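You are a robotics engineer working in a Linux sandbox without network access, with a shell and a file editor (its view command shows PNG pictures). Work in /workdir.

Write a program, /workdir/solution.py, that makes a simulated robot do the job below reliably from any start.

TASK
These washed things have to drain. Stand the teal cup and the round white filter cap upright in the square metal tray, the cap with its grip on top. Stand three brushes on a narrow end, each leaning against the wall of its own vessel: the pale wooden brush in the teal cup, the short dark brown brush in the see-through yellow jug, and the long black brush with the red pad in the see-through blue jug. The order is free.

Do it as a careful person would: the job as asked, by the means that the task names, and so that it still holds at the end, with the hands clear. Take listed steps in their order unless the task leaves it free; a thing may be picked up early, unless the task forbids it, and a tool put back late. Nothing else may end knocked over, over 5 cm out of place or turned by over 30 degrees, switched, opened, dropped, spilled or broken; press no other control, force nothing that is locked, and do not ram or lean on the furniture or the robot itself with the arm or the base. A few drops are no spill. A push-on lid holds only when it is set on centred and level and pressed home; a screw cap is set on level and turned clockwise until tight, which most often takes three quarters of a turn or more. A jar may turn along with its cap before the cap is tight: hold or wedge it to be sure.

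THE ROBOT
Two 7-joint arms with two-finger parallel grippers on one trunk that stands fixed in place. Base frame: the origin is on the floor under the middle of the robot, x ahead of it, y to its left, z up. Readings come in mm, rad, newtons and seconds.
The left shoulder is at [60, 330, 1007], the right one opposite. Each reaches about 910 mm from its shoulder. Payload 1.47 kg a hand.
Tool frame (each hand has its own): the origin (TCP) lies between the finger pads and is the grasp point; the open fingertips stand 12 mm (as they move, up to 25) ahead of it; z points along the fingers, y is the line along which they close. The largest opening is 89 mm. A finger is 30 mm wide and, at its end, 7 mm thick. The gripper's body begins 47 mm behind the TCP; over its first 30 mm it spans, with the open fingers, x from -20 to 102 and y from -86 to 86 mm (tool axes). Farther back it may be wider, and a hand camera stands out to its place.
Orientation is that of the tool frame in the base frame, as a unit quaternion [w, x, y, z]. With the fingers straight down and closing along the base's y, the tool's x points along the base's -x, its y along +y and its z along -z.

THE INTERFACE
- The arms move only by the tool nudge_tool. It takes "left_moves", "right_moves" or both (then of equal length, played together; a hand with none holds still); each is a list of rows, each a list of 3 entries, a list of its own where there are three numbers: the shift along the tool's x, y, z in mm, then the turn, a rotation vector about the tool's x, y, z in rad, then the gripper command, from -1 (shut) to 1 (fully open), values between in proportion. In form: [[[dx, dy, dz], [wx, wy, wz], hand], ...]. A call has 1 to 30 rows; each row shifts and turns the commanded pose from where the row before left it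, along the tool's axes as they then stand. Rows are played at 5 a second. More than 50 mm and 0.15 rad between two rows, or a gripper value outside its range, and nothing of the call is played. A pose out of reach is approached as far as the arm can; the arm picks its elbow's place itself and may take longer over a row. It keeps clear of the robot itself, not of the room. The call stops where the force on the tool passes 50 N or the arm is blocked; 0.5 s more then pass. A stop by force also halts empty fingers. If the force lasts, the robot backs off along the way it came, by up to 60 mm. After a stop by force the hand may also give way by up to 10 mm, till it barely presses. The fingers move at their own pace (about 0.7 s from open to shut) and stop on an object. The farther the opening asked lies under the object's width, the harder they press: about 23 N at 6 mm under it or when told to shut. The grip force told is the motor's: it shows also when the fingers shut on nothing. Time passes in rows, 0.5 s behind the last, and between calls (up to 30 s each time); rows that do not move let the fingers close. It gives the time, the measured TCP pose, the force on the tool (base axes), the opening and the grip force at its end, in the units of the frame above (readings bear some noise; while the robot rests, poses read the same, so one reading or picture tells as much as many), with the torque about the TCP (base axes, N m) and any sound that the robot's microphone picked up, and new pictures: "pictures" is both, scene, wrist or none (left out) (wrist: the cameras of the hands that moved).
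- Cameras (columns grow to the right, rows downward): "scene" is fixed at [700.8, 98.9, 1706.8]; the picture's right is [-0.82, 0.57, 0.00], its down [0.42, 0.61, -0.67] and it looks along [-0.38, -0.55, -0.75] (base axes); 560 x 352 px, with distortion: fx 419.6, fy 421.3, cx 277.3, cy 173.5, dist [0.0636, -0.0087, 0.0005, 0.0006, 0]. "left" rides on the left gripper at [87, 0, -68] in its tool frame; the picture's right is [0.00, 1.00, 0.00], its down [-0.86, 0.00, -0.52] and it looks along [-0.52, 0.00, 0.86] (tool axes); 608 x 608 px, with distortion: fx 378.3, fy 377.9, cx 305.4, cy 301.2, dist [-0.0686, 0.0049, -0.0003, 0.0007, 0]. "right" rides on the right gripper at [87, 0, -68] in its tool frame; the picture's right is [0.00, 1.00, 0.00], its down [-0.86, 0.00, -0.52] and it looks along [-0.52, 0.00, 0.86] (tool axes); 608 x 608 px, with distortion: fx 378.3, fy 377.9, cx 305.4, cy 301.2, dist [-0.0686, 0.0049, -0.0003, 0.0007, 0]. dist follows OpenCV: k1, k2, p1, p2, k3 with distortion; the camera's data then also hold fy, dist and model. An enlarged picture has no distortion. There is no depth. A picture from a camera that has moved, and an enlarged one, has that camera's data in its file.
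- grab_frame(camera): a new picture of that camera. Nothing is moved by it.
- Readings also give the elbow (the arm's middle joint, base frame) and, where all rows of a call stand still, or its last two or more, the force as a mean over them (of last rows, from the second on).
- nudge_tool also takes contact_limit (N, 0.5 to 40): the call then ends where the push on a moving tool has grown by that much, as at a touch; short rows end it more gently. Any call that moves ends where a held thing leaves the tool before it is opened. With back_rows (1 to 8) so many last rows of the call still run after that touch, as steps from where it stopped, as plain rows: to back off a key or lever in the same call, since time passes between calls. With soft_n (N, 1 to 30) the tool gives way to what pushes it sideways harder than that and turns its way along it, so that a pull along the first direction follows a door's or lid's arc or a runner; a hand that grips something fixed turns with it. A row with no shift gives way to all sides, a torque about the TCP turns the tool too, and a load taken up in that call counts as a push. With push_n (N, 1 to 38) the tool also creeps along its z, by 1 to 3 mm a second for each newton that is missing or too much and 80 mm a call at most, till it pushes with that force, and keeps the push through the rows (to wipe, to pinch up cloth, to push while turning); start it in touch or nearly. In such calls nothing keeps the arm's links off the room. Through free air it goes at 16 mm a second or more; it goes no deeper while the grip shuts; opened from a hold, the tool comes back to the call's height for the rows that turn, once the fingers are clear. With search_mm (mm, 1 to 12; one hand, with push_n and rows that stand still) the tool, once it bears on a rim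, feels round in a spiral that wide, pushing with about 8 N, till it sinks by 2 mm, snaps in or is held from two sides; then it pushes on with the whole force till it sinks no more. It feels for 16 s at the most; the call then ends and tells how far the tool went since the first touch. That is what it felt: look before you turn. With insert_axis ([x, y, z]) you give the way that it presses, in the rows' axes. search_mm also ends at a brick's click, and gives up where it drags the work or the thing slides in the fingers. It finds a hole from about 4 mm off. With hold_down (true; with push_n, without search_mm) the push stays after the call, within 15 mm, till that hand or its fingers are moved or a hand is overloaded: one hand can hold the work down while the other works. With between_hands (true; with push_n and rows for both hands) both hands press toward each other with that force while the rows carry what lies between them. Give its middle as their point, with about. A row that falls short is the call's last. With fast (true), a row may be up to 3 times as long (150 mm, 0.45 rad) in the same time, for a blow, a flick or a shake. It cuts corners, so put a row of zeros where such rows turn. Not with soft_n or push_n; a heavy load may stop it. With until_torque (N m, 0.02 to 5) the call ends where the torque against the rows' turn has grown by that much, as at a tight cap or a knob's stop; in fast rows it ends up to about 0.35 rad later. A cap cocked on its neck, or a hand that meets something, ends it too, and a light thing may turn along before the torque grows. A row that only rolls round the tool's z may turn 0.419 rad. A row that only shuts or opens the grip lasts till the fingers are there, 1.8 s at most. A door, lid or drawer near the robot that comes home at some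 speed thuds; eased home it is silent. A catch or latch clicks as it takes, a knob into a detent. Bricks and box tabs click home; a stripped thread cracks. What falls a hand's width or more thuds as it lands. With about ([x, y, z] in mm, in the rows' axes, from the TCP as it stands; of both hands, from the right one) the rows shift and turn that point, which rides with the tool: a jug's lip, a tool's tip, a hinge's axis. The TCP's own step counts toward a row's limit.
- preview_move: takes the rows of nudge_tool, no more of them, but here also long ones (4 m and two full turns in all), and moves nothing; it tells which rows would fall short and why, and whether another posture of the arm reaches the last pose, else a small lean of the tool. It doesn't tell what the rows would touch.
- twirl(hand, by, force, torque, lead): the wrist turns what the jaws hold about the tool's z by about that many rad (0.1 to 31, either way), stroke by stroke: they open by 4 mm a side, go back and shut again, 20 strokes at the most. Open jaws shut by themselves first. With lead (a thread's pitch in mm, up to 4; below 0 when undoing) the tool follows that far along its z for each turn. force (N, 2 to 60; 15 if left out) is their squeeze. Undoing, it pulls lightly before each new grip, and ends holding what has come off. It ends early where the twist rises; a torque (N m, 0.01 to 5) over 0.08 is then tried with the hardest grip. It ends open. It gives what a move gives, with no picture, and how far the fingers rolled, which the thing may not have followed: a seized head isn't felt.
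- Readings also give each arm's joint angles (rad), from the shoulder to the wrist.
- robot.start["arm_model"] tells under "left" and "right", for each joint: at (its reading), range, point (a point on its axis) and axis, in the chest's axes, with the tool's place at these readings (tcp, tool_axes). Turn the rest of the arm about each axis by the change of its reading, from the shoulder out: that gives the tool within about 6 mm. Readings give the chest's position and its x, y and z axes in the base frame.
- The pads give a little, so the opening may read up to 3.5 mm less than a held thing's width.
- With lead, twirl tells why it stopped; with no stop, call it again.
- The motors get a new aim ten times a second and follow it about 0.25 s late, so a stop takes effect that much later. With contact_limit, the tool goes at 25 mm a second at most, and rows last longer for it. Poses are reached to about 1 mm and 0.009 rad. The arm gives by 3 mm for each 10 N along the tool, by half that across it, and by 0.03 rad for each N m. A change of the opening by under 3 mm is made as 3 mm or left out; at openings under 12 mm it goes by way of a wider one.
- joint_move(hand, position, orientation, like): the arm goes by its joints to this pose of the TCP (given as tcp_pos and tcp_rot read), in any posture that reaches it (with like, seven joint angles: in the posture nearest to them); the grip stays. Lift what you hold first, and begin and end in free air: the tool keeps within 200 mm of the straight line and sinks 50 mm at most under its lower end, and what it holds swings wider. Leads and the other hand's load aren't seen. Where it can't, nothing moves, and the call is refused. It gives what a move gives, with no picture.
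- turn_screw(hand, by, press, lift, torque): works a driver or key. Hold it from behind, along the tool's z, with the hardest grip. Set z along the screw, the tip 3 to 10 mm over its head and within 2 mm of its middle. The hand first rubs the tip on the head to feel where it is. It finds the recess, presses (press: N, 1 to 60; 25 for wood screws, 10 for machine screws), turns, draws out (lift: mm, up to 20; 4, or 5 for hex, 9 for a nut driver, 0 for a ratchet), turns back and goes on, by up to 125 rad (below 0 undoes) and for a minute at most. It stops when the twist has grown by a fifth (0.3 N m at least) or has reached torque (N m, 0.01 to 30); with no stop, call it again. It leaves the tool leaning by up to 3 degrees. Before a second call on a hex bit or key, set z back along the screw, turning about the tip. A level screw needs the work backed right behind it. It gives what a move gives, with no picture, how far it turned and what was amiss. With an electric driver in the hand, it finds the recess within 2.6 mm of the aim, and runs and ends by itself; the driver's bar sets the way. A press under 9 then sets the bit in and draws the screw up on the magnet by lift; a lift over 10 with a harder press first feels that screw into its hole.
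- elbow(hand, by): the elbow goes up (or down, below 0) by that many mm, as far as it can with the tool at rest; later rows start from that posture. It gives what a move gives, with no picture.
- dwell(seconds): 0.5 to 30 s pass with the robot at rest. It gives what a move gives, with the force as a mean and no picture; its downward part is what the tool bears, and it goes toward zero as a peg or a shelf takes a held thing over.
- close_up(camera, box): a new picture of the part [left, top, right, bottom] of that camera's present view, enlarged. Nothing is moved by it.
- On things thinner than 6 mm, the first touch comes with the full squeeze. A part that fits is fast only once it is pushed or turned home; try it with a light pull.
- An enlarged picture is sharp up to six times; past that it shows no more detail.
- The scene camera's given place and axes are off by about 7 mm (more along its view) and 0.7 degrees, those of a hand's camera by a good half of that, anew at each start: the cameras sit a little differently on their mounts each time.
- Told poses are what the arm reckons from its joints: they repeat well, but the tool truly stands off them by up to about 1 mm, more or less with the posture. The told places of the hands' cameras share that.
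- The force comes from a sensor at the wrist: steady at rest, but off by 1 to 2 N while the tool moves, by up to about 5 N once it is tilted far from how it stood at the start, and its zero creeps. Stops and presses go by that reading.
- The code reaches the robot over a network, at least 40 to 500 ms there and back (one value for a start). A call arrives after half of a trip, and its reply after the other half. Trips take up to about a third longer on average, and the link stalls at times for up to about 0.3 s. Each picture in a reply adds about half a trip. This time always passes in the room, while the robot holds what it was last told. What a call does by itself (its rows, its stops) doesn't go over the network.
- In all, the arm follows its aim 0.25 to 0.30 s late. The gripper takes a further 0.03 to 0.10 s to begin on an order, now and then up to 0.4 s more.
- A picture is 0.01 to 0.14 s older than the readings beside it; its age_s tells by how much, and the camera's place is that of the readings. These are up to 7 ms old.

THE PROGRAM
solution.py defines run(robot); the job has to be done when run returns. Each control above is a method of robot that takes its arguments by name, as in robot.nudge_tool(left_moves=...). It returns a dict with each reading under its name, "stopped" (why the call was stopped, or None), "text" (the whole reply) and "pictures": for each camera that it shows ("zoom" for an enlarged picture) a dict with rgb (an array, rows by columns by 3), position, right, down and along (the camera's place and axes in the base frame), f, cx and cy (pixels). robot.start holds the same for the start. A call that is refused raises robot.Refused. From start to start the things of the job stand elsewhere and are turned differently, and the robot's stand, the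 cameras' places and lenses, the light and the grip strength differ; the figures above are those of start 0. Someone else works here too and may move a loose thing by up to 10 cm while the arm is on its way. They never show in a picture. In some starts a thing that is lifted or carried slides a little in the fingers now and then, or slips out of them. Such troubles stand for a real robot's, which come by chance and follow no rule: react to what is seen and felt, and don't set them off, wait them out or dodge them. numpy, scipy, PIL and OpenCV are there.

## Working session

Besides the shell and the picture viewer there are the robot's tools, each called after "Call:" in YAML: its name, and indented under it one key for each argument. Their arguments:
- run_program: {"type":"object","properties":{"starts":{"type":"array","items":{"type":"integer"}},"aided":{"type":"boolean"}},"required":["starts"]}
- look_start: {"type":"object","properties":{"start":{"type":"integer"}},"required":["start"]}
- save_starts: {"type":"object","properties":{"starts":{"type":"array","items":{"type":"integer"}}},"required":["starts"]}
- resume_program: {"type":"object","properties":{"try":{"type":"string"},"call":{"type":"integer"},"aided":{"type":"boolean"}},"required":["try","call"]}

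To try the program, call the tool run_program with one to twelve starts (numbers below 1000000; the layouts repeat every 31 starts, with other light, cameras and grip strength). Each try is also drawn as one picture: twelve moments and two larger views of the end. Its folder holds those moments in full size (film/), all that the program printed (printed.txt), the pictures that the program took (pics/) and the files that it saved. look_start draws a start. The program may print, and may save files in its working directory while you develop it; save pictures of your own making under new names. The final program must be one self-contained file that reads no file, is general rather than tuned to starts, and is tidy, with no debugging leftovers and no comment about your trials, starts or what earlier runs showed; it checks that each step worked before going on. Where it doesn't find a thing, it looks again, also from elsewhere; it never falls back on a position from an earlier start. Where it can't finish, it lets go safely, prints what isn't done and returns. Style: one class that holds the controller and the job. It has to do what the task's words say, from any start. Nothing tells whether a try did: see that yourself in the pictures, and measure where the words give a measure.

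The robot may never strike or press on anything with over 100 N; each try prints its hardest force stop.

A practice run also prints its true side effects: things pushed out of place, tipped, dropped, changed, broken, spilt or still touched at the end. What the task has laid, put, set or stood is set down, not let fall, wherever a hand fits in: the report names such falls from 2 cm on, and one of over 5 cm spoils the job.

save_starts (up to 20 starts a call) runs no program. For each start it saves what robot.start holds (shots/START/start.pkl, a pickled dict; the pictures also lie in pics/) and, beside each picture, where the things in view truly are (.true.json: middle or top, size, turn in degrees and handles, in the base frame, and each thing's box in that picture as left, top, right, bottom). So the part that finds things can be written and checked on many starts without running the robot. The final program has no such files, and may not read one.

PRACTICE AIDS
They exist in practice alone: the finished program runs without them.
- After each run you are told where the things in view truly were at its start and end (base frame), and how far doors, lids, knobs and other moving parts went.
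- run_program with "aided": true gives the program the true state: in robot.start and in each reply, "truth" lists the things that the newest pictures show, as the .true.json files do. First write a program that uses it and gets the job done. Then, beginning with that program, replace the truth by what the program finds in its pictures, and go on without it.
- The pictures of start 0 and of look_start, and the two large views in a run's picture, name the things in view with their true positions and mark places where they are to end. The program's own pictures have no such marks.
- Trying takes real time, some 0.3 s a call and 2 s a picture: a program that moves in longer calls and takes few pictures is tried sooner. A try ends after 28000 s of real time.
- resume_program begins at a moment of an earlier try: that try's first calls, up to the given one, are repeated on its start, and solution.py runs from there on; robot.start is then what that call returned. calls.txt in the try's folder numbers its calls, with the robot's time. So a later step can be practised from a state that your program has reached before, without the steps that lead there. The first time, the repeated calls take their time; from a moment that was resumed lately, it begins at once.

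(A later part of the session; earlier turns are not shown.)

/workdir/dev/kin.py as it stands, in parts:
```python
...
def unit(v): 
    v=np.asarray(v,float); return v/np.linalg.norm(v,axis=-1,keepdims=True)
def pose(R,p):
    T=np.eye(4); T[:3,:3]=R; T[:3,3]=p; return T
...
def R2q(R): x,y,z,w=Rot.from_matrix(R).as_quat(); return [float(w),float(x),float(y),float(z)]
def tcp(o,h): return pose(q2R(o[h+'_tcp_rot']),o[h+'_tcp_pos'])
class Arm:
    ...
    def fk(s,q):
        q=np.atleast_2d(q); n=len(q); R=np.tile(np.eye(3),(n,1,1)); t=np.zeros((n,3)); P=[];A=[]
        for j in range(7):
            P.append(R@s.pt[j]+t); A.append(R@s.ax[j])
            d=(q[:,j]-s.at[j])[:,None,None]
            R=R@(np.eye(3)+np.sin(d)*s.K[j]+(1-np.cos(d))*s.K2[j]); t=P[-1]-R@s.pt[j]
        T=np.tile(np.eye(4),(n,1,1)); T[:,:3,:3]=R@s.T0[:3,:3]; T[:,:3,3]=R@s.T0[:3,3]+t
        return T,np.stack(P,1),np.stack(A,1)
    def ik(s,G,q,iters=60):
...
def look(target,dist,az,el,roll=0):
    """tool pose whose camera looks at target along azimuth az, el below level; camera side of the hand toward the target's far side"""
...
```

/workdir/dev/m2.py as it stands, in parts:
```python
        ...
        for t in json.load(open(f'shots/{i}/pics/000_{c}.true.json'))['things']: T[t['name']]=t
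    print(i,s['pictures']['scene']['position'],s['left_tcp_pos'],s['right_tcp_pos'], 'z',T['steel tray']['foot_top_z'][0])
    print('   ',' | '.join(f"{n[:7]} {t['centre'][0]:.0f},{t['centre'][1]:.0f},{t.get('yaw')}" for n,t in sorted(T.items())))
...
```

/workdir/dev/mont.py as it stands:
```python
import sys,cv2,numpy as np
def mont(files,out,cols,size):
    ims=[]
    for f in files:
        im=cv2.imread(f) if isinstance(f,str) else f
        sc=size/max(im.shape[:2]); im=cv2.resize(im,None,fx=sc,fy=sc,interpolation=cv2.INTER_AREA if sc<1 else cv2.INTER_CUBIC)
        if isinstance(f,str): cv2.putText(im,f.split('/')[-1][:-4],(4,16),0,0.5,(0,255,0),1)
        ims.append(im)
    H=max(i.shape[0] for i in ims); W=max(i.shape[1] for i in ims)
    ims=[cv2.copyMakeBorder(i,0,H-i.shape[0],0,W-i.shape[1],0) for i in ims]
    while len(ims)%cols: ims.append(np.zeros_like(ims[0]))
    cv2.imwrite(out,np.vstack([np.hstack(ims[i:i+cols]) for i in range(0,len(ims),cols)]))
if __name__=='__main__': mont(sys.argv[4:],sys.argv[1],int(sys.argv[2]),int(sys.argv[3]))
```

View /workdir/viz/a.png

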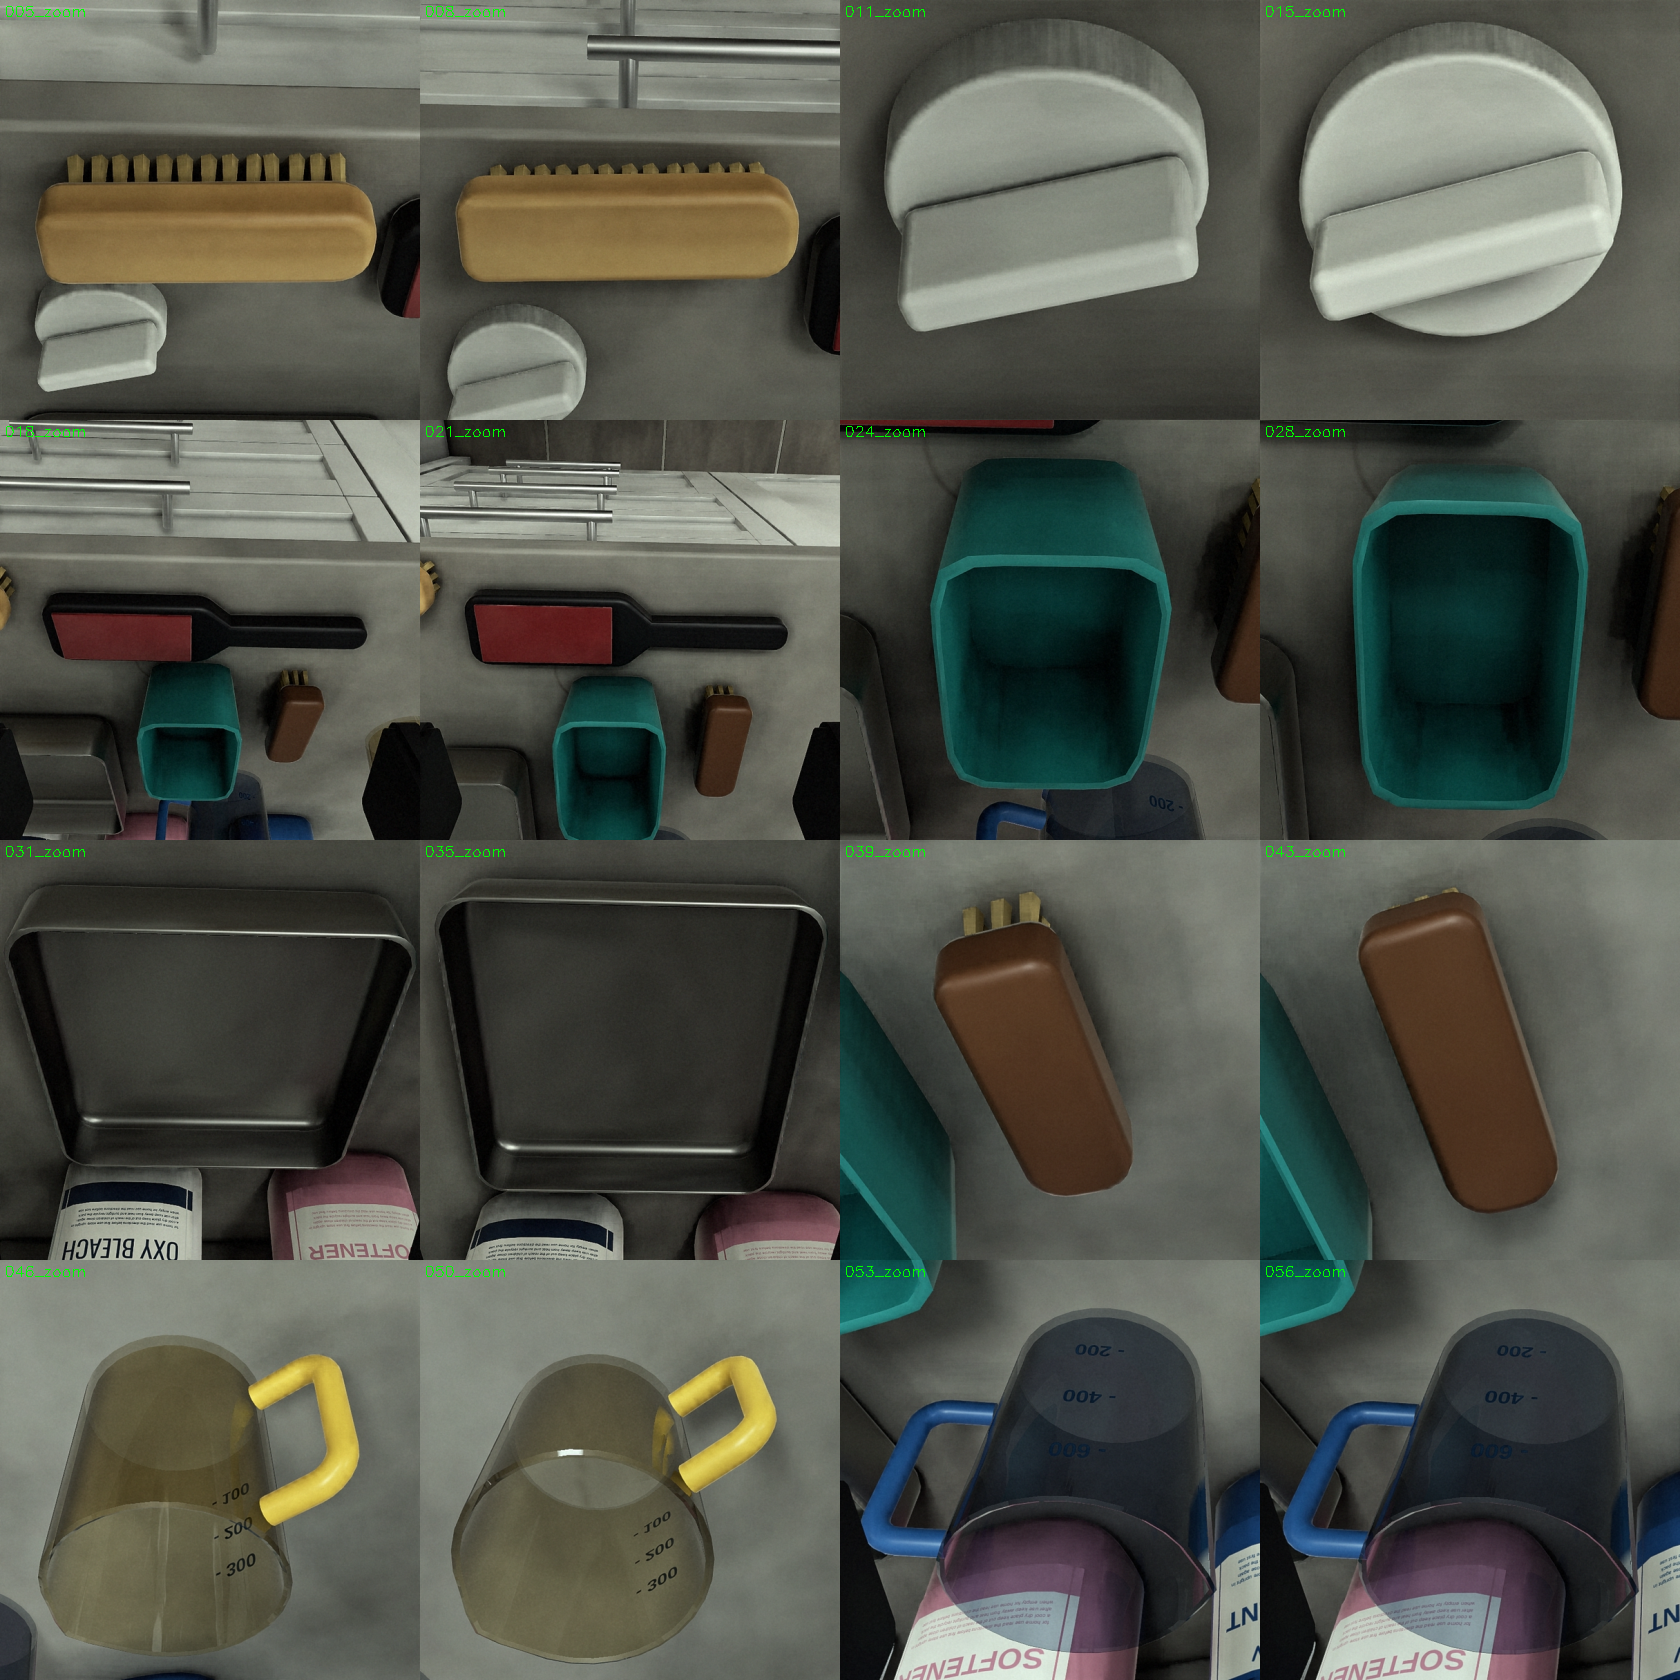

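```bash
cd /workdir; cat > solution.py <<'E'
import numpy as np, sys, os, pickle
sys.path.insert(0,'/workdir/dev')
from kin import *
def run(robot):
    o=s=robot.start; log=[s]
    A={h:Arm(s,h) for h in('left','right')}
    def jm(h,G,seed=None):
        nonlocal o
        sg=1 if h=='right' else -1
        b=np.arctan2(G[1,3]+sg*330,G[0,3]-60)
        seeds=np.array([[sg*b,0,0,1.3,0,1.0,j] for j in(-2,0,2)]+[[sg*b,0,0,1.3,j5,1.0,0] for j5 in(-1.5,1.5)]) if seed is None else np.array([seed])
        q,e=A[h].ik(np.repeat(G[None],len(seeds),0),seeds)
        i=np.argmin(e+np.abs(q[:,[2,4]]).sum(1)*.1)
        try:
            o=robot.joint_move(hand=h,position=G[:3,3].tolist(),orientation=R2q(G[:3,:3]),like=q[i].tolist())
            print(h,np.round(G[:3,3]),o[h+'_tcp_pos'],np.round(q[i],2),round(e[i],1),o[h+'_joint angles'],o['stopped'],o['clock'],'fk',np.round(A[h].fk(o[h+'_joint angles'])[0][0,:3,3]-o[h+'_tcp_pos'],1))
        except robot.Refused as ex: print('refused',h,np.round(G[:3,3]),np.round(q[i],2),e[i],ex)
    def shot(c): log.append(robot.grab_frame(camera=c))
    def grip(h,g):
        nonlocal o
        o=robot.nudge_tool(**{h+'_moves':[[[0,0,0],[0,0,0],g]]}); print(g,o[h+'_gripper_width'],o['clock'])
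    down=lambda a:Rot.from_euler('z',a,degrees=True).as_matrix()@np.diag([1.,-1,-1])
    jm('right',pose(down(0),[430,-260,1150]))
    jm('left',look([430,-260,1290],480,-90,10))
    shot('left'); grip('right',0); shot('left')
    jm('right',pose(down(90),[430,-260,1150])); shot('left'); grip('right',1); shot('left')
    jm('right',pose(down(-90),[430,-260,1150]));
    for g in(1,0,-0.7): grip('right',g); shot('left')
    grip('right',1)
    jm('left',look([700,150,904],480,0,65)); shot('left')
    jm('right',look([700,-250,904],480,0,65)); shot('right')
    jm('right',look([900,-250,1050],450,0,20)); shot('right')
    jm('left',look([900,250,1250],500,0,0)); shot('left')
    jm('left',look([800,450,1000],450,20,35)); shot('left')
    jm('right',look([750,-600,950],480,-40,45)); shot('right')
    jm('right',look([900,-250,1350],550,0,0)); shot('right')
    jm('left',look([900,-100,1050],450,-55,35)); shot('left')
    shot('scene')
    print(o['text'])
    pickle.dump(log,open('log.pkl','wb'))
E
```

```text
(no output)
```

Call:
run_program:
  starts: [13]

```text
start 13: the program ran to its end; ended at 42 s after 34 calls; force stops 0; side effects: none; picture: runs/006_start13/film.png
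truly, at the start (base frame, mm): clothes brush middle [510.0, -65.0, 915.0], turned 89.0 degrees; catch jug middle [788.0, -56.0, 962.0], turned -116.0 degrees; suede brush middle [612.0, 12.0, 925.0], turned -3.0 degrees; measuring jug middle [675.0, 165.0, 955.0], turned 107.0 degrees; steam water cup middle [620.0, -81.0, 938.0], turned -1.0 degrees; steel tray middle [735.0, -264.0, 927.0], turned -1.0 degrees; pump filter middle [551.0, -308.0, 923.0], turned 106.0 degrees; collar brush middle [468.0, -261.0, 925.0], turned 91.0 degrees
truly, at the end (base frame, mm): clothes brush middle [510.0, -65.0, 915.0], turned 89.0 degrees; catch jug middle [788.0, -56.0, 962.0], turned -116.0 degrees; suede brush middle [612.0, 12.0, 925.0], turned -3.0 degrees; measuring jug middle [675.0, 165.0, 955.0], turned 107.0 degrees; steam water cup middle [620.0, -81.0, 938.0], turned -1.0 degrees; steel tray middle [735.0, -264.0, 927.0], turned -1.0 degrees; pump filter middle [551.0, -308.0, 923.0], turned 106.0 degrees; collar brush middle [468.0, -261.0, 925.0], turned 91.0 degrees; detergent pump middle [898.0, 32.0, 1126.0], slid to -0.0 (shut 0.0, open 18.0); detergent pump bottle middle [933.0, 31.0, 997.0], turned -91.0 degrees; softener pump middle [893.0, -148.0, 1126.0], slid to -0.0 (shut 0.0, open 18.0); distilled water jug middle [761.0, 411.0, 962.0], turned 179.0 degrees; softener pump bottle middle [928.0, -149.0, 997.0], turned -91.0 degrees; water distiller head middle [781.0, 576.0, 1158.0], turned to -0.0 degrees (shut 0.0, open 100.0)
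truly, parts that move: dial turns from 0 (shut) to 355 (open) degrees: 0 at the start, 0 to 0 on the way, 0 at the end; detergent pump slides from 0 (shut) to 18 (open) mm: -0 at the start, -0 to -0 on the way, -0 at the end; oxy bleach pump slides from 0 (shut) to 18 (open) mm: -0 at the start, -0 to -0 on the way, -0 at the end; softener pump slides from 0 (shut) to 18 (open) mm: -0 at the start, -0 to -0 on the way, -0 at the end; water distiller switch turns from -7 (shut) to 7 (open) degrees: -7 at the start, -7 to -7 on the way, -7 at the end; water distiller head turns from 0 (shut) to 100 (open) degrees: -0 at the start, -0 to -0 on the way, -0 at the end
, -260.1, 1150.2] [ 0.19 -0.3  -0.    1.82 -0.    1.62 -1.38] 0.0 [0.23, -0.304, -0.035, 1.824, -0.01, 1.621, -1.377] None 7.6 fk [-0.2 -0.6  0.2]
1 88.8 8.9
right [ 430. -260. 1150.] [430.1, -260.2, 1150.3] [ 0.18 -0.3   0.01  1.82  0.    1.62  1.76] 0.0 [0.14, -0.304, 0.037, 1.822, 0.01, 1.623, 1.745] None 13.2 fk [-0.4 -0.4  0.7]
1 88.8 14.0
0 44.9 15.3
-0.7 12.9 16.5
1 88.8 18.0
left [ 505.  150. 1229.] [505.5, 150.2, 1229.0] [-0.18 -0.65  0.52  2.25 -0.05  0.53  0.43] 0.0 [-0.183, -0.646, 0.52, 2.25, -0.052, 0.536, 0.435] None 21.9 fk [-0.2 -0.5  0.1]
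right [ 505. -250. 1229.] [505.3, -249.5, 1228.7] [ 0.09 -0.68  0.11  2.36 -0.21  0.5   0.34] 0.0 [0.082, -0.677, 0.112, 2.356, -0.211, 0.503, 0.34] None 24.3 fk [-0.1 -0.   0.3]
right [ 561. -250. 1132.] [560.7, -249.1, 1131.8] [-0.81  0.26  1.21  2.62  0.32 -1.44 -0.37] 0.0 [0.944, -0.539, -0.67, 2.644, -2.822, 0.965, 2.557] None 28.1 fk [-0.2 -1.2 -0. ]
refused left [ 503.  250. 1211.] [ 0.61 -0.63 -0.3   2.79 -2.92  1.23  2.72] 7.835705408128281e-13 it found no way there; nothing moved
left [ 512.  345. 1167.] [511.7, 345.3, 1166.5] [-1.   -0.98  0.83  2.82 -0.26 -0.48  0.89] 0.0 [-1.162, -1.103, 0.799, 2.772, -0.661, -0.557, 1.293] None 30.4 fk [-0.  -0.2  0.9]
right [ 525. -411. 1189.] [524.5, -410.7, 1188.0] [-1.13 -1.01  0.96  2.56  0.33  0.07  0.46] 0.0 [-1.133, -1.014, 0.951, 2.566, 0.304, 0.077, 0.48] None 34.7 fk [-0.6 -0.8 -0.1]
right [ 453. -250. 1311.] [452.9, -250.1, 1310.8] [-0.68 -0.67  0.8   2.75  0.25 -1.18  0.31] 0.0 [-1.199, -1.171, 0.888, 2.775, -0.045, -1.115, 1.054] None 36.9 fk [-0.  -1.  -0.1]
left [ 724.  151. 1217.] [723.7, 150.7, 1216.9] [ 0.06  0.22 -0.02  1.65  1.71  0.93 -1.89] 0.0 [0.044, 0.215, 0.002, 1.649, 1.712, 0.92, -1.887] None 41.5 fk [-0.  -0.5  0. ]
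clock: 41.5
left_tcp_pos: [723.7, 150.7, 1216.9]
left_tcp_rot: [0.315, 0.649, -0.335, 0.606]
left_ft_force: [0.2, -0.8, 0.4]
left_moment: [0.02, 0.04, 0.02]
left_gripper_width: 88.8
left_grip_force: 0.1
left_joint angles: [0.044, 0.215, 0.002, 1.649, 1.712, 0.92, -1.887]
left_elbow: [174.1, 325.0, 1282.3]
right_tcp_pos: [453.2, -250.4, 1310.6]
right_tcp_rot: [0.001, 0.492, 0.0, 0.87]
right_ft_force: [-0.2, -2.0, 0.8]
right_moment: [-0.15, 0.1, 0.26]
right_gripper_width: 88.8
right_grip_force: 0.2
right_joint angles: [-1.199, -1.169, 0.888, 2.775, -0.045, -1.117, 1.052]
right_elbow: [5.1, -76.0, 1152.0]
chest position: [-0.1, -0.1, 1007.1]
chest axes: [[1.0, -0.0001, 0.0001], [0.0001, 1.0, 0.0], [-0.0001, 0.0, 1.0]]
```

```bash
cd /workdir; F=(runs/006_start13/pics/*.png); echo ${F[@]##*/}; python3 dev/mont.py viz/a.png 3 560 ${F[@]:3:7}; python3 dev/mont.py viz/b.png 3 560 ${F[@]:10:9}
```

```text
000_left.png 000_right.png 000_scene.png 003_left.png 006_left.png 008_left.png 010_left.png 014_left.png 016_left.png 018_left.png 022_left.png 024_right.png 027_right.png 029_left.png 031_left.png 034_right.png 036_right.png 039_left.png 040_scene.png
```

View /workdir/viz/a.png

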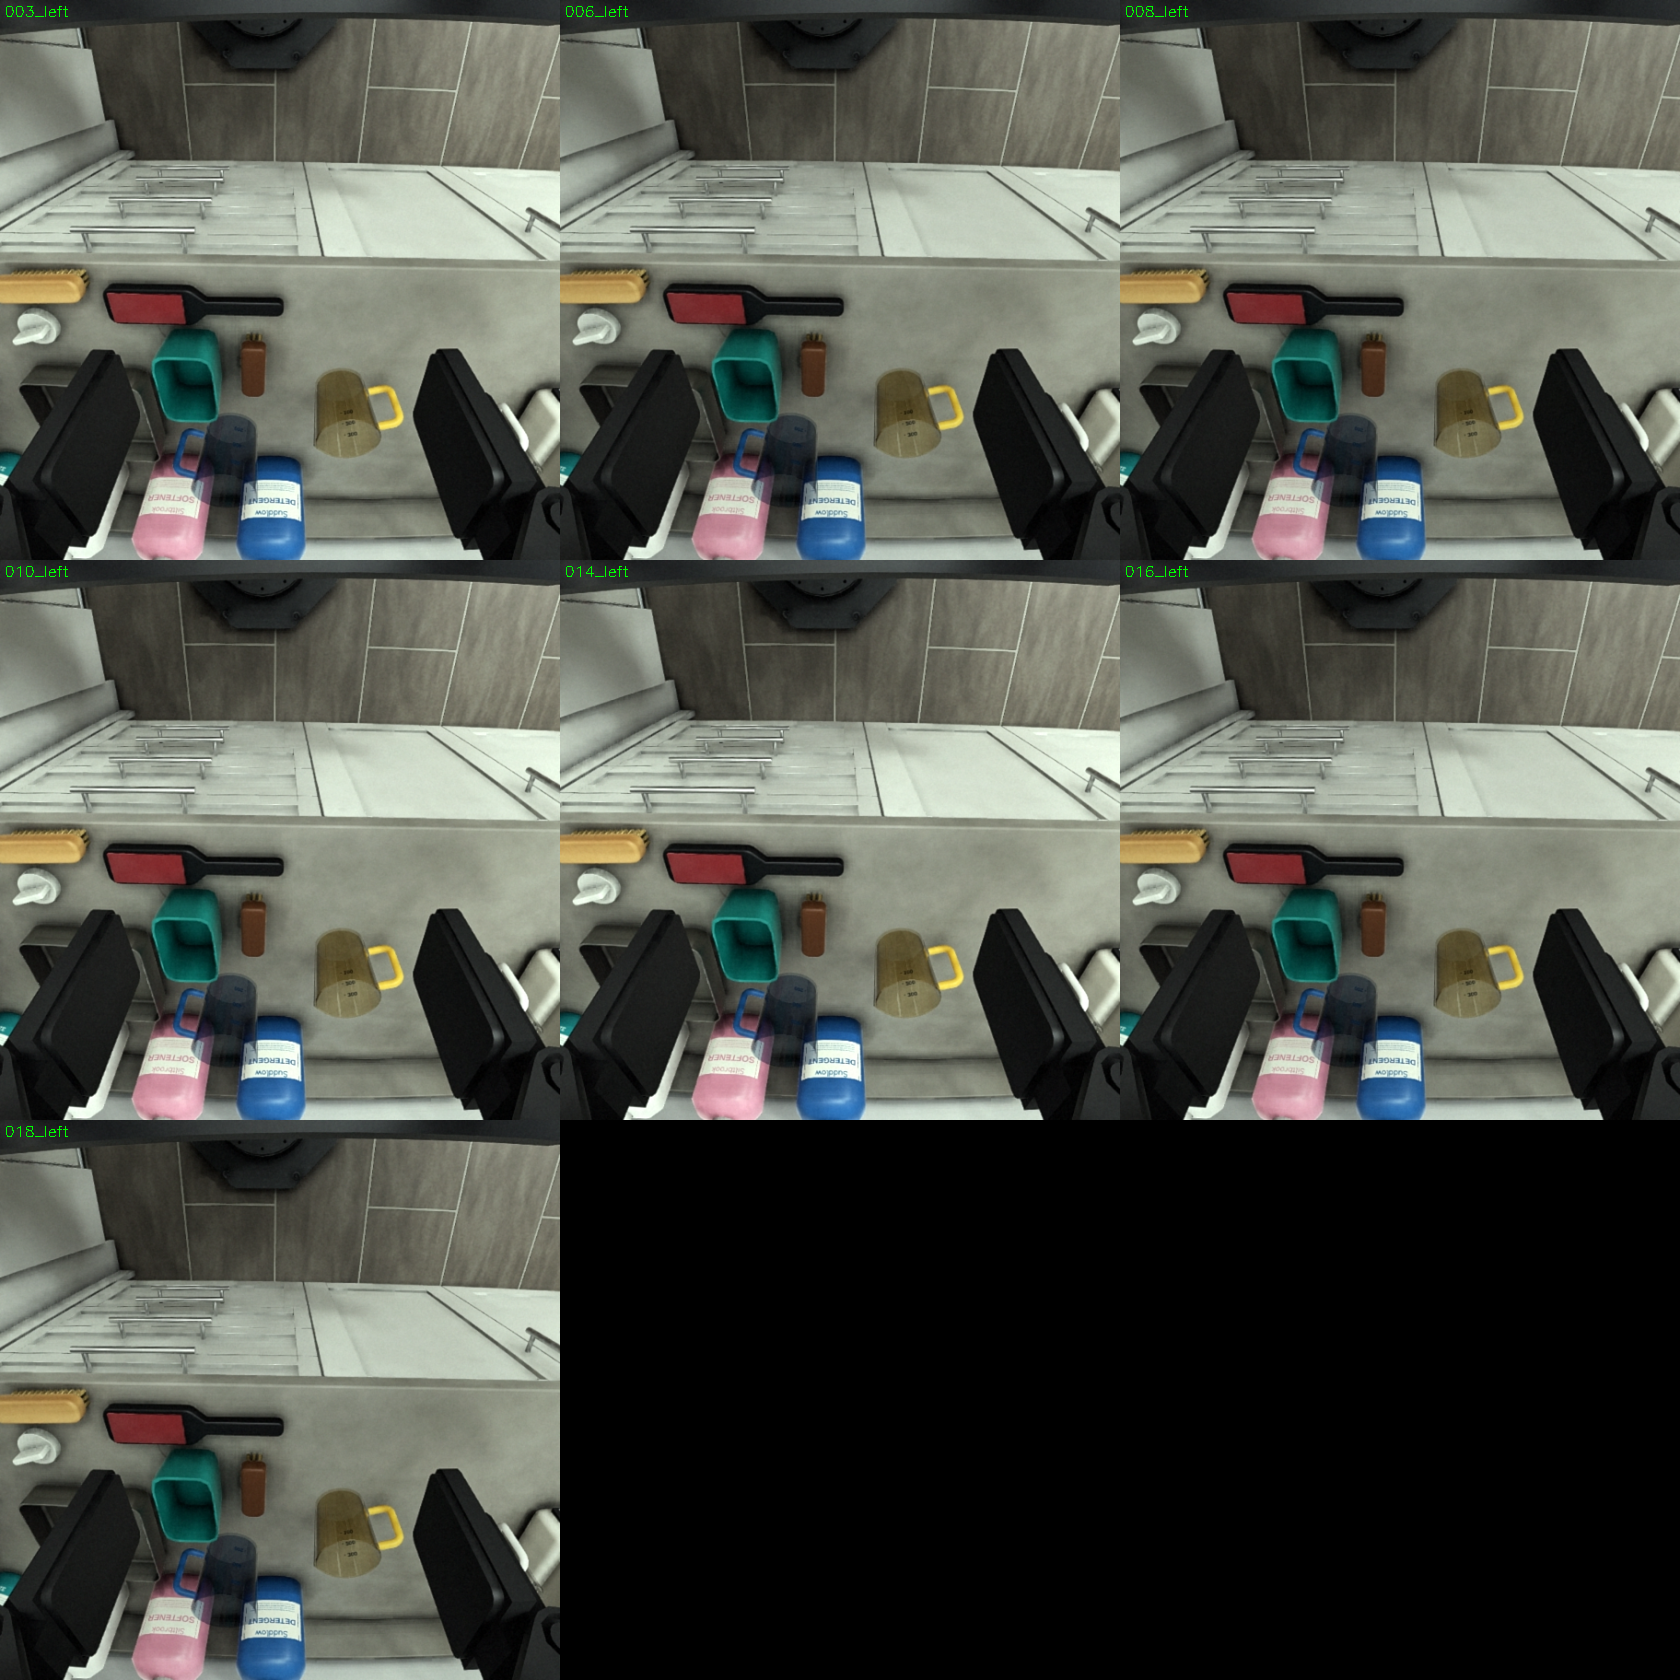

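View /workdir/viz/b.png

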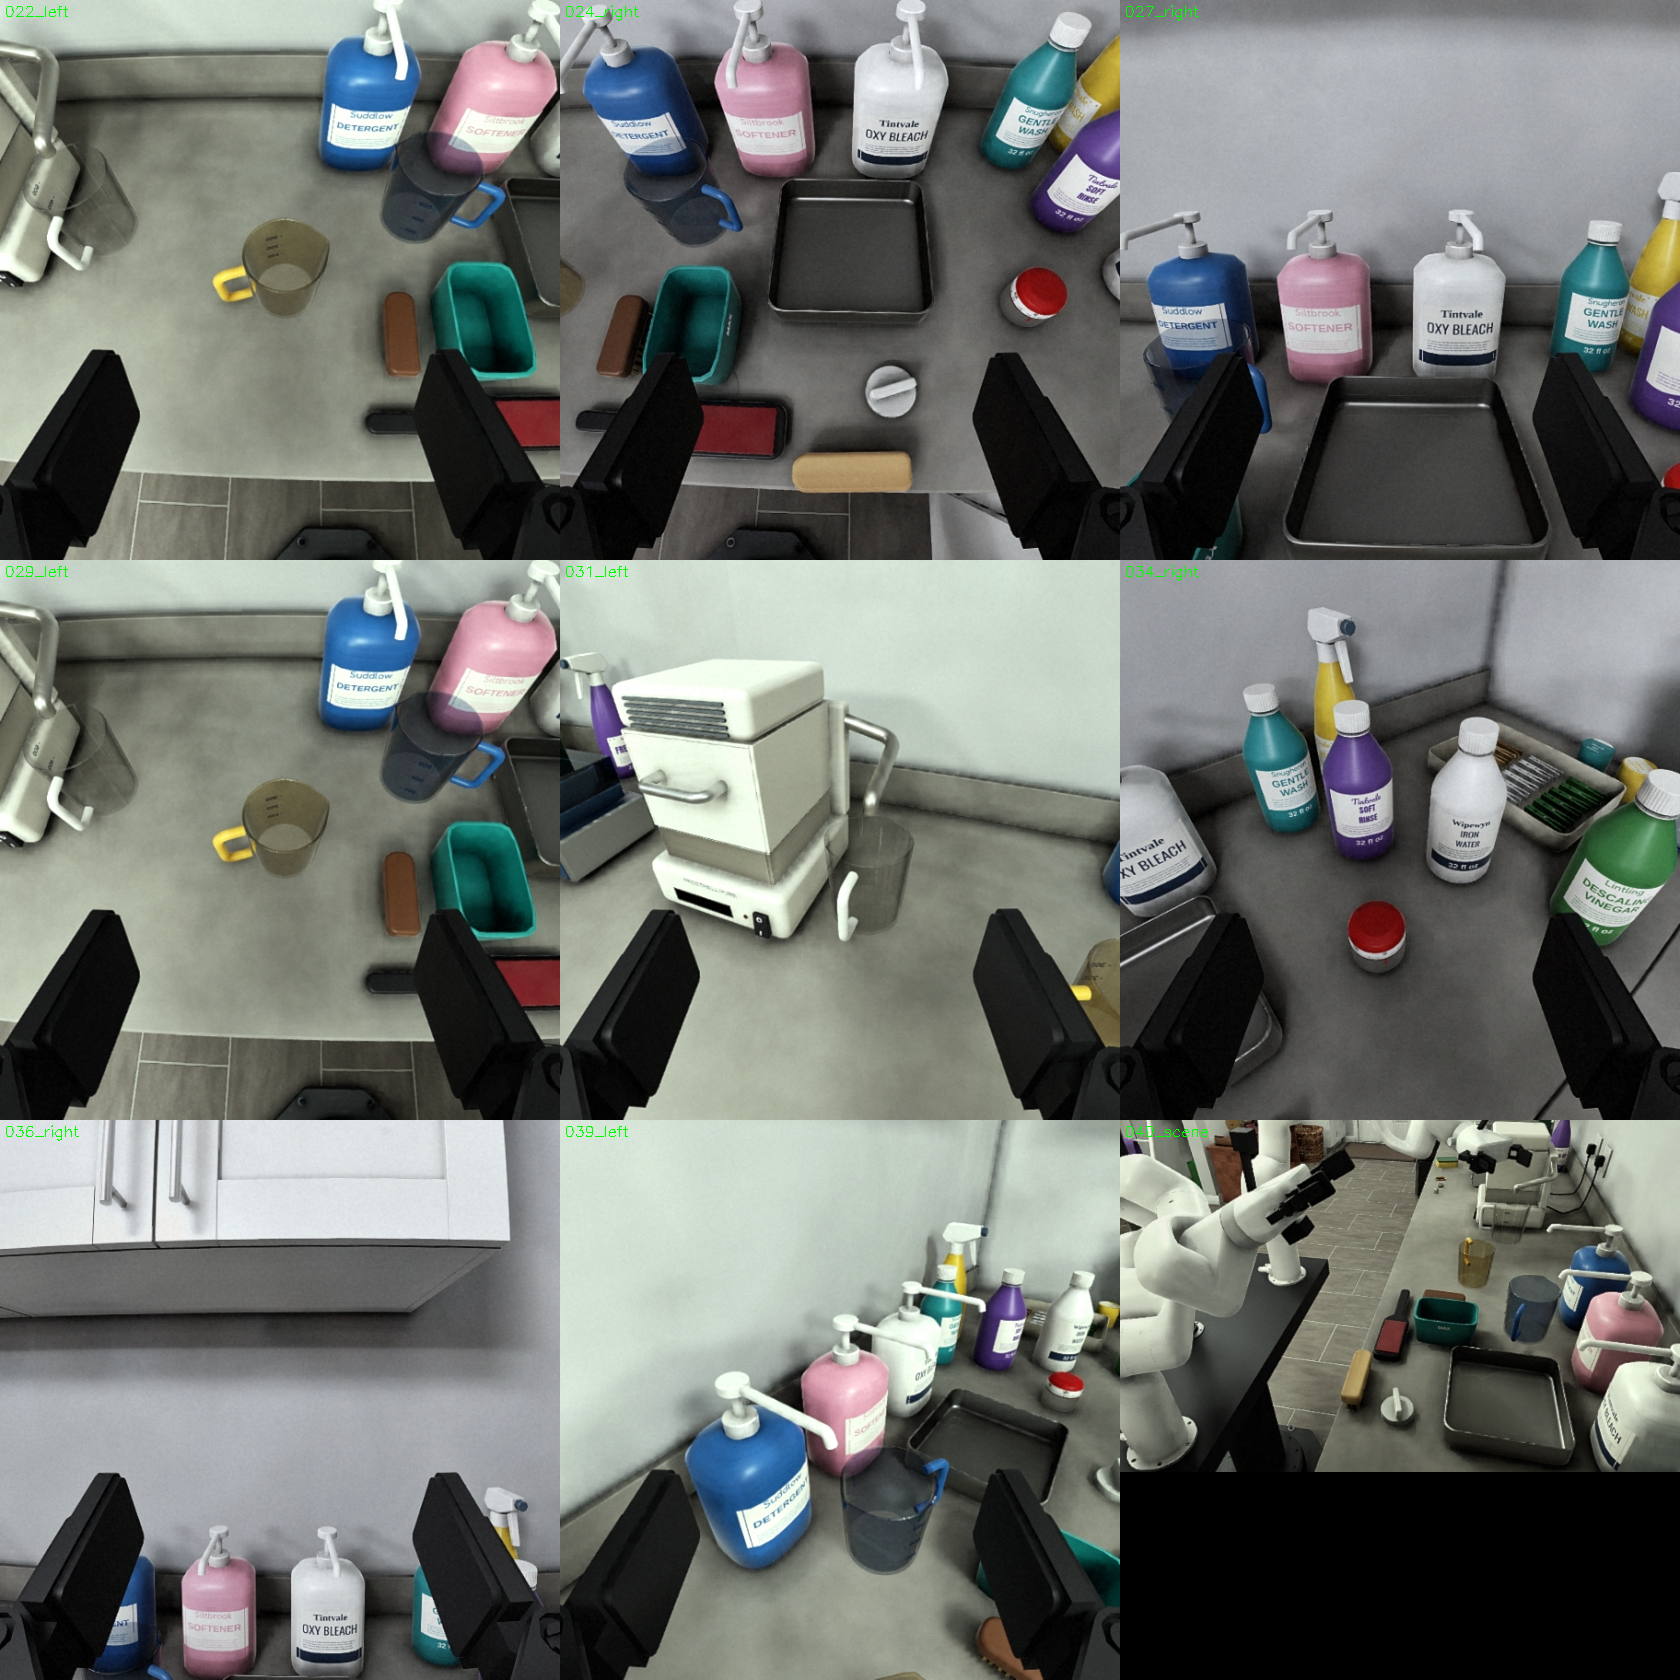

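```bash
cd /workdir; head -3 runs/006_start13/printed.txt | cut -c1-220; cat > dev/m4.py <<'E'
import pickle,numpy as np,sys
sys.path.insert(0,'dev')
from kin import *
for i in range(0,40,3):
    s=pickle.load(open(f'shots/{i}/start.pkl','rb'))
    for h in('right',):
        T=tcp(s,h);p=s['pictures'][h]
        print(i,np.round(T[:3,:3].T@(p['position']-T[:3,3]),1),np.round(T[:3,:3].T@p['along'],3),np.round(T[:3,:3].T@p['right'],3),p['f'],p['cx'],p['cy'],p['dist'][:2],p['rgb'].shape,'| scene',s['pictures']['scene']['f'],s['pictures']['scene']['rgb'].shape)
E
python3 dev/m4.py
cat > solution.py <<'E'
import numpy as np, sys, os, pickle
sys.path.insert(0,'/workdir/dev')
from kin import *
def run(robot):
    o=s=robot.start; log=[s]
    A={h:Arm(s,h) for h in('left','right')}
    def jm(h,G,seed=None):
        nonlocal o
        sg=1 if h=='right' else -1
        b=np.arctan2(G[1,3]+sg*330,G[0,3]-60)
        seeds=np.array([[sg*b,0,0,1.3,0,1.0,j] for j in(-2,0,2)]+[[sg*b,0,0,1.3,j5,1.0,0] for j5 in(-1.5,1.5)]) if seed is None else np.array([seed])
        q,e=A[h].ik(np.repeat(G[None],len(seeds),0),seeds)
        i=np.argmin(e+np.abs(q[:,[2,4]]).sum(1)*.1)
        try:
            o=robot.joint_move(hand=h,position=G[:3,3].tolist(),orientation=R2q(G[:3,:3]),like=q[i].tolist())
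            print(h,np.round(G[:3,3]),o[h+'_tcp_pos'],np.round(q[i],2),round(e[i],1),o[h+'_joint angles'],o['stopped'],o['clock'])
        except robot.Refused as ex: print('refused',h,np.round(G[:3,3]),np.round(q[i],2),e[i],ex)
    def grip(h,g):
        nonlocal o
        o=robot.nudge_tool(**{h+'_moves':[[[0,0,0],[0,0,0],g]]}); print(g,o[h+'_gripper_width'],o['clock'])
    c=s['pictures']['scene']
    def zoom(P,r):
        d=P-c['position']; z=d@c['along']
        cx,cy=c['cx']+c['f']*(d@c['right'])/z, c['cy']+c['f']*(d@c['down'])/z; h=c['f']*r/z
        log.append(robot.close_up(camera='scene',box=[int(max(0,cx-h)),int(max(0,cy-h*.62)),int(min(560,cx+h)),int(min(352,cy+h*.62))]))
    P=np.array([760,-100,1180.]); v=unit(P-[60,0,0]-c['position']); z=unit(np.cross(v,[0,0,1])); x=np.cross(z,v)
    for roll in(0,90):
        R=np.stack([x,np.cross(z,x),z],1)@Rot.from_euler('z',roll,degrees=True).as_matrix()
        jm('right',pose(R,P))
        for g in(1,0.1,-0.7):
            grip('right',g); zoom(P-z*70,130); log[-1]['o']=o
        zoom(P-z*170,260); log[-1]['o']=o
    pickle.dump(log,open('log.pkl','wb'))
E
```

```text
right [ 430. -260. 1150.] [430.1, -259.8, 1150.2] [ 0.19 -0.3  -0.    1.82 -0.    1.62  0.19] 0.0 [0.201, -0.302, -0.01, 1.822, -0.003, 1.623, 0.192] None 3.7 fk [-0.3 -0.   0.2]
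refused left [ 430.  118. 1317.] [ 2.02 -1.78 -0.96  2.38 -0.29  0.32 -0.83] 3.027999162658332e-13 it found no way there; nothing moved
0 44.6 5.0
0 [ 87.3  -0.  -67.4] [-0.519  0.001  0.855] [ 0.001  1.    -0.   ] 378.3 305.4 301.2 [-0.0686  0.0049] (608, 608, 3) | scene 419.6 (352, 560, 3)
3 [ 87.1  -0.1 -67.5] [-0.518 -0.001  0.856] [0.    1.    0.001] 378.3 305.4 301.2 [-0.0686  0.0049] (608, 608, 3) | scene 422.2 (352, 560, 3)
6 [ 86.9   0.1 -67.6] [-0.516  0.     0.856] [0.002 1.    0.001] 378.3 305.4 301.2 [-0.0686  0.0049] (608, 608, 3) | scene 404.3 (352, 560, 3)
9 [ 87.    0.  -67.2] [-0.516 -0.001  0.856] [0.    1.    0.001] 378.3 305.4 301.2 [-0.0686  0.0049] (608, 608, 3) | scene 340.7 (352, 560, 3)
12 [ 87.   -0.2 -67.3] [-0.518  0.     0.856] [-0.001  1.    -0.001] 378.3 305.4 301.2 [-0.0686  0.0049] (608, 608, 3) | scene 381.4 (352, 560, 3)
15 [ 87.2   0.2 -67.4] [-0.518  0.001  0.855] [-0.     1.    -0.001] 378.3 305.4 301.2 [-0.0686  0.0049] (608, 608, 3) | scene 467.7 (352, 560, 3)
18 [ 87.1   0.  -67.2] [-0.517  0.     0.856] [-0.003  1.    -0.002] 378.3 305.4 301.2 [-0.0686  0.0049] (608, 608, 3) | scene 467.7 (352, 560, 3)
21 [ 86.9   0.1 -67.5] [-0.518 -0.002  0.855] [0.    1.    0.002] 378.3 305.4 301.2 [-0.0686  0.0049] (608, 608, 3) | scene 412.7 (352, 560, 3)
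24 [ 86.4  -0.1 -66.1] [-0.517 -0.     0.856] [-0.003  1.    -0.002] 378.3 305.4 301.2 [-0.0686  0.0049] (608, 608, 3) | scene 467.7 (352, 560, 3)
27 [ 87.3   0.1 -67.2] [-0.518  0.002  0.856] [ 0.003  1.    -0.   ] 378.3 305.4 301.2 [-0.0686  0.0049] (608, 608, 3) | scene 365.1 (352, 560, 3)
30 [ 86.9  -0.2 -67.4] [-0.516  0.001  0.857] [ 0.     1.    -0.001] 378.3 305.4 301.2 [-0.0686  0.0049] (608, 608, 3) | scene 406.4 (352, 560, 3)
33 [ 86.9   0.3 -67.4] [-0.517 -0.001  0.856] [-0.001  1.     0.   ] 378.3 305.4 301.2 [-0.0686  0.0049] (608, 608, 3) | scene 459.9 (352, 560, 3)
36 [ 87.3   0.  -67.2] [-0.517  0.001  0.856] [ 0.001  1.    -0.   ] 378.3 305.4 301.2 [-0.0686  0.0049] (608, 608, 3) | scene 349.6 (352, 560, 3)
39 [ 87.3   0.  -67.4] [-0.518  0.002  0.855] [ 0.001  1.    -0.002] 378.3 305.4 301.2 [-0.0686  0.0049] (608, 608, 3) | scene 340.9 (352, 560, 3)
```

Call:
run_program:
  starts: [13]

```text
start 13: the program ran to its end; ended at 15 s after 16 calls; force stops 0; side effects: none; picture: runs/007_start13/film.png
truly, at the start (base frame, mm): clothes brush middle [510.0, -65.0, 915.0], turned 89.0 degrees; catch jug middle [788.0, -56.0, 962.0], turned -116.0 degrees; suede brush middle [612.0, 12.0, 925.0], turned -3.0 degrees; measuring jug middle [675.0, 165.0, 955.0], turned 107.0 degrees; steam water cup middle [620.0, -81.0, 938.0], turned -1.0 degrees; steel tray middle [735.0, -264.0, 927.0], turned -1.0 degrees; pump filter middle [551.0, -308.0, 923.0], turned 106.0 degrees; collar brush middle [468.0, -261.0, 925.0], turned 91.0 degrees
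truly, at the end (base frame, mm): clothes brush middle [510.0, -65.0, 915.0], turned 89.0 degrees; catch jug middle [788.0, -56.0, 962.0], turned -116.0 degrees; suede brush middle [612.0, 12.0, 925.0], turned -3.0 degrees; measuring jug middle [675.0, 165.0, 955.0], turned 107.0 degrees; steam water cup middle [620.0, -81.0, 938.0], turned -1.0 degrees; steel tray middle [735.0, -264.0, 927.0], turned -1.0 degrees; pump filter middle [551.0, -308.0, 923.0], turned 106.0 degrees; collar brush middle [468.0, -261.0, 925.0], turned 91.0 degrees; softener pump middle [893.0, -148.0, 1126.0], slid to -0.0 (shut 0.0, open 18.0); detergent pump middle [898.0, 32.0, 1126.0], slid to -0.0 (shut 0.0, open 18.0); softener pump bottle middle [928.0, -149.0, 997.0], turned -91.0 degrees; oxy bleach pump middle [889.0, -328.0, 1126.0], slid to -0.0 (shut 0.0, open 18.0); detergent pump bottle middle [933.0, 31.0, 997.0], turned -91.0 degrees; oxy bleach pump bottle middle [924.0, -328.0, 997.0], turned -91.0 degrees; top rag chest drawer middle [691.0, -186.0, 783.0], slid to 0.0 (shut 0.0, open 475.0)
truly, parts that move: softener pump slides from 0 (shut) to 18 (open) mm: -0 at the start, -0 to -0 on the way, -0 at the end; detergent pump slides from 0 (shut) to 18 (open) mm: -0 at the start, -0 to -0 on the way, -0 at the end; oxy bleach pump slides from 0 (shut) to 18 (open) mm: -0 at the start, -0 to -0 on the way, -0 at the end; top rag chest drawer slides from 0 (shut) to 475 (open) mm: 0 at the start, 0 to 0 on the way, 0 at the end
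right [ 760. -100. 1180.] [760.2, -100.1, 1180.2] [ 0.48  0.65  0.2   1.35  1.06 -0.88 -1.45] 0.0 [0.244, 0.724, 0.595, 1.311, 0.935, -1.007, -1.597] None 4.1
1 88.8 4.9
0.1 48.8 6.1
-0.7 12.9 7.4
right [ 760. -100. 1180.] [760.0, -100.1, 1180.1] [ 0.95  0.69 -0.55  1.42  1.24 -0.62  0.37] 0.0 [0.932, 0.686, -0.511, 1.412, 1.237, -0.639, 0.354] None 10.5
1 88.4 11.9
0.1 48.5 13.1
-0.7 13.5 14.4
```

```bash
cd /workdir; cat > dev/m5.py <<'E'
import pickle,numpy as np,sys,cv2,glob
sys.path.insert(0,'dev')
from kin import *; from mont import mont
log=pickle.load(open(sorted(glob.glob('runs/*/log.pkl'))[-1],'rb'))
out=[]
for k,l in enumerate(log[1:]):
    p=l['pictures']['zoom']; T=tcp(l['o'],'right')
    sc=3 if k%4<3 else 1.5; z0=-200 if k%4<3 else -440
    zz,aa=np.meshgrid(z0+np.arange(720)/sc,(210-np.arange(480))/sc*-1 if 0 else (280-np.arange(480))/sc if k<4 else (240-np.arange(480))/sc)
    X=T[:3,3]+zz[...,None]*T[:3,2]+aa[...,None]*T[:3,0 if k<4 else 1]-p['position']
    z=X@p['along']; im=cv2.remap(p['rgb'][:,:,::-1],(p['cx']+p['f']*(X@p['right'])/z).astype('f4'),(p['cy']+p['f']*(X@p['down'])/z).astype('f4'),1)
    im=(255*(im/255.)**0.6).astype('u1').copy()
    st=20 if k%4<3 else 40
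    for g in range(-480,480,st):
        u=int((g-z0)*sc); cv2.line(im,(u,0),(u,480),(0,0,255) if g==0 else (0,160,0),1); cv2.putText(im,str(g),(u+2,12),0,0.4,(0,0,255),1)
        v=int((280 if k<4 else 240)-g*sc); cv2.line(im,(0,v),(720,v),(0,0,255) if g==0 else (0,160,0),1); cv2.putText(im,str(g),(2,v-2),0,0.4,(0,0,255),1)
    out.append(im)
mont([out[i] for i in(0,3,4,5,6,7)],'viz/a.png',2,720)
E
python3 dev/m5.py
```

```text
(no output)
```

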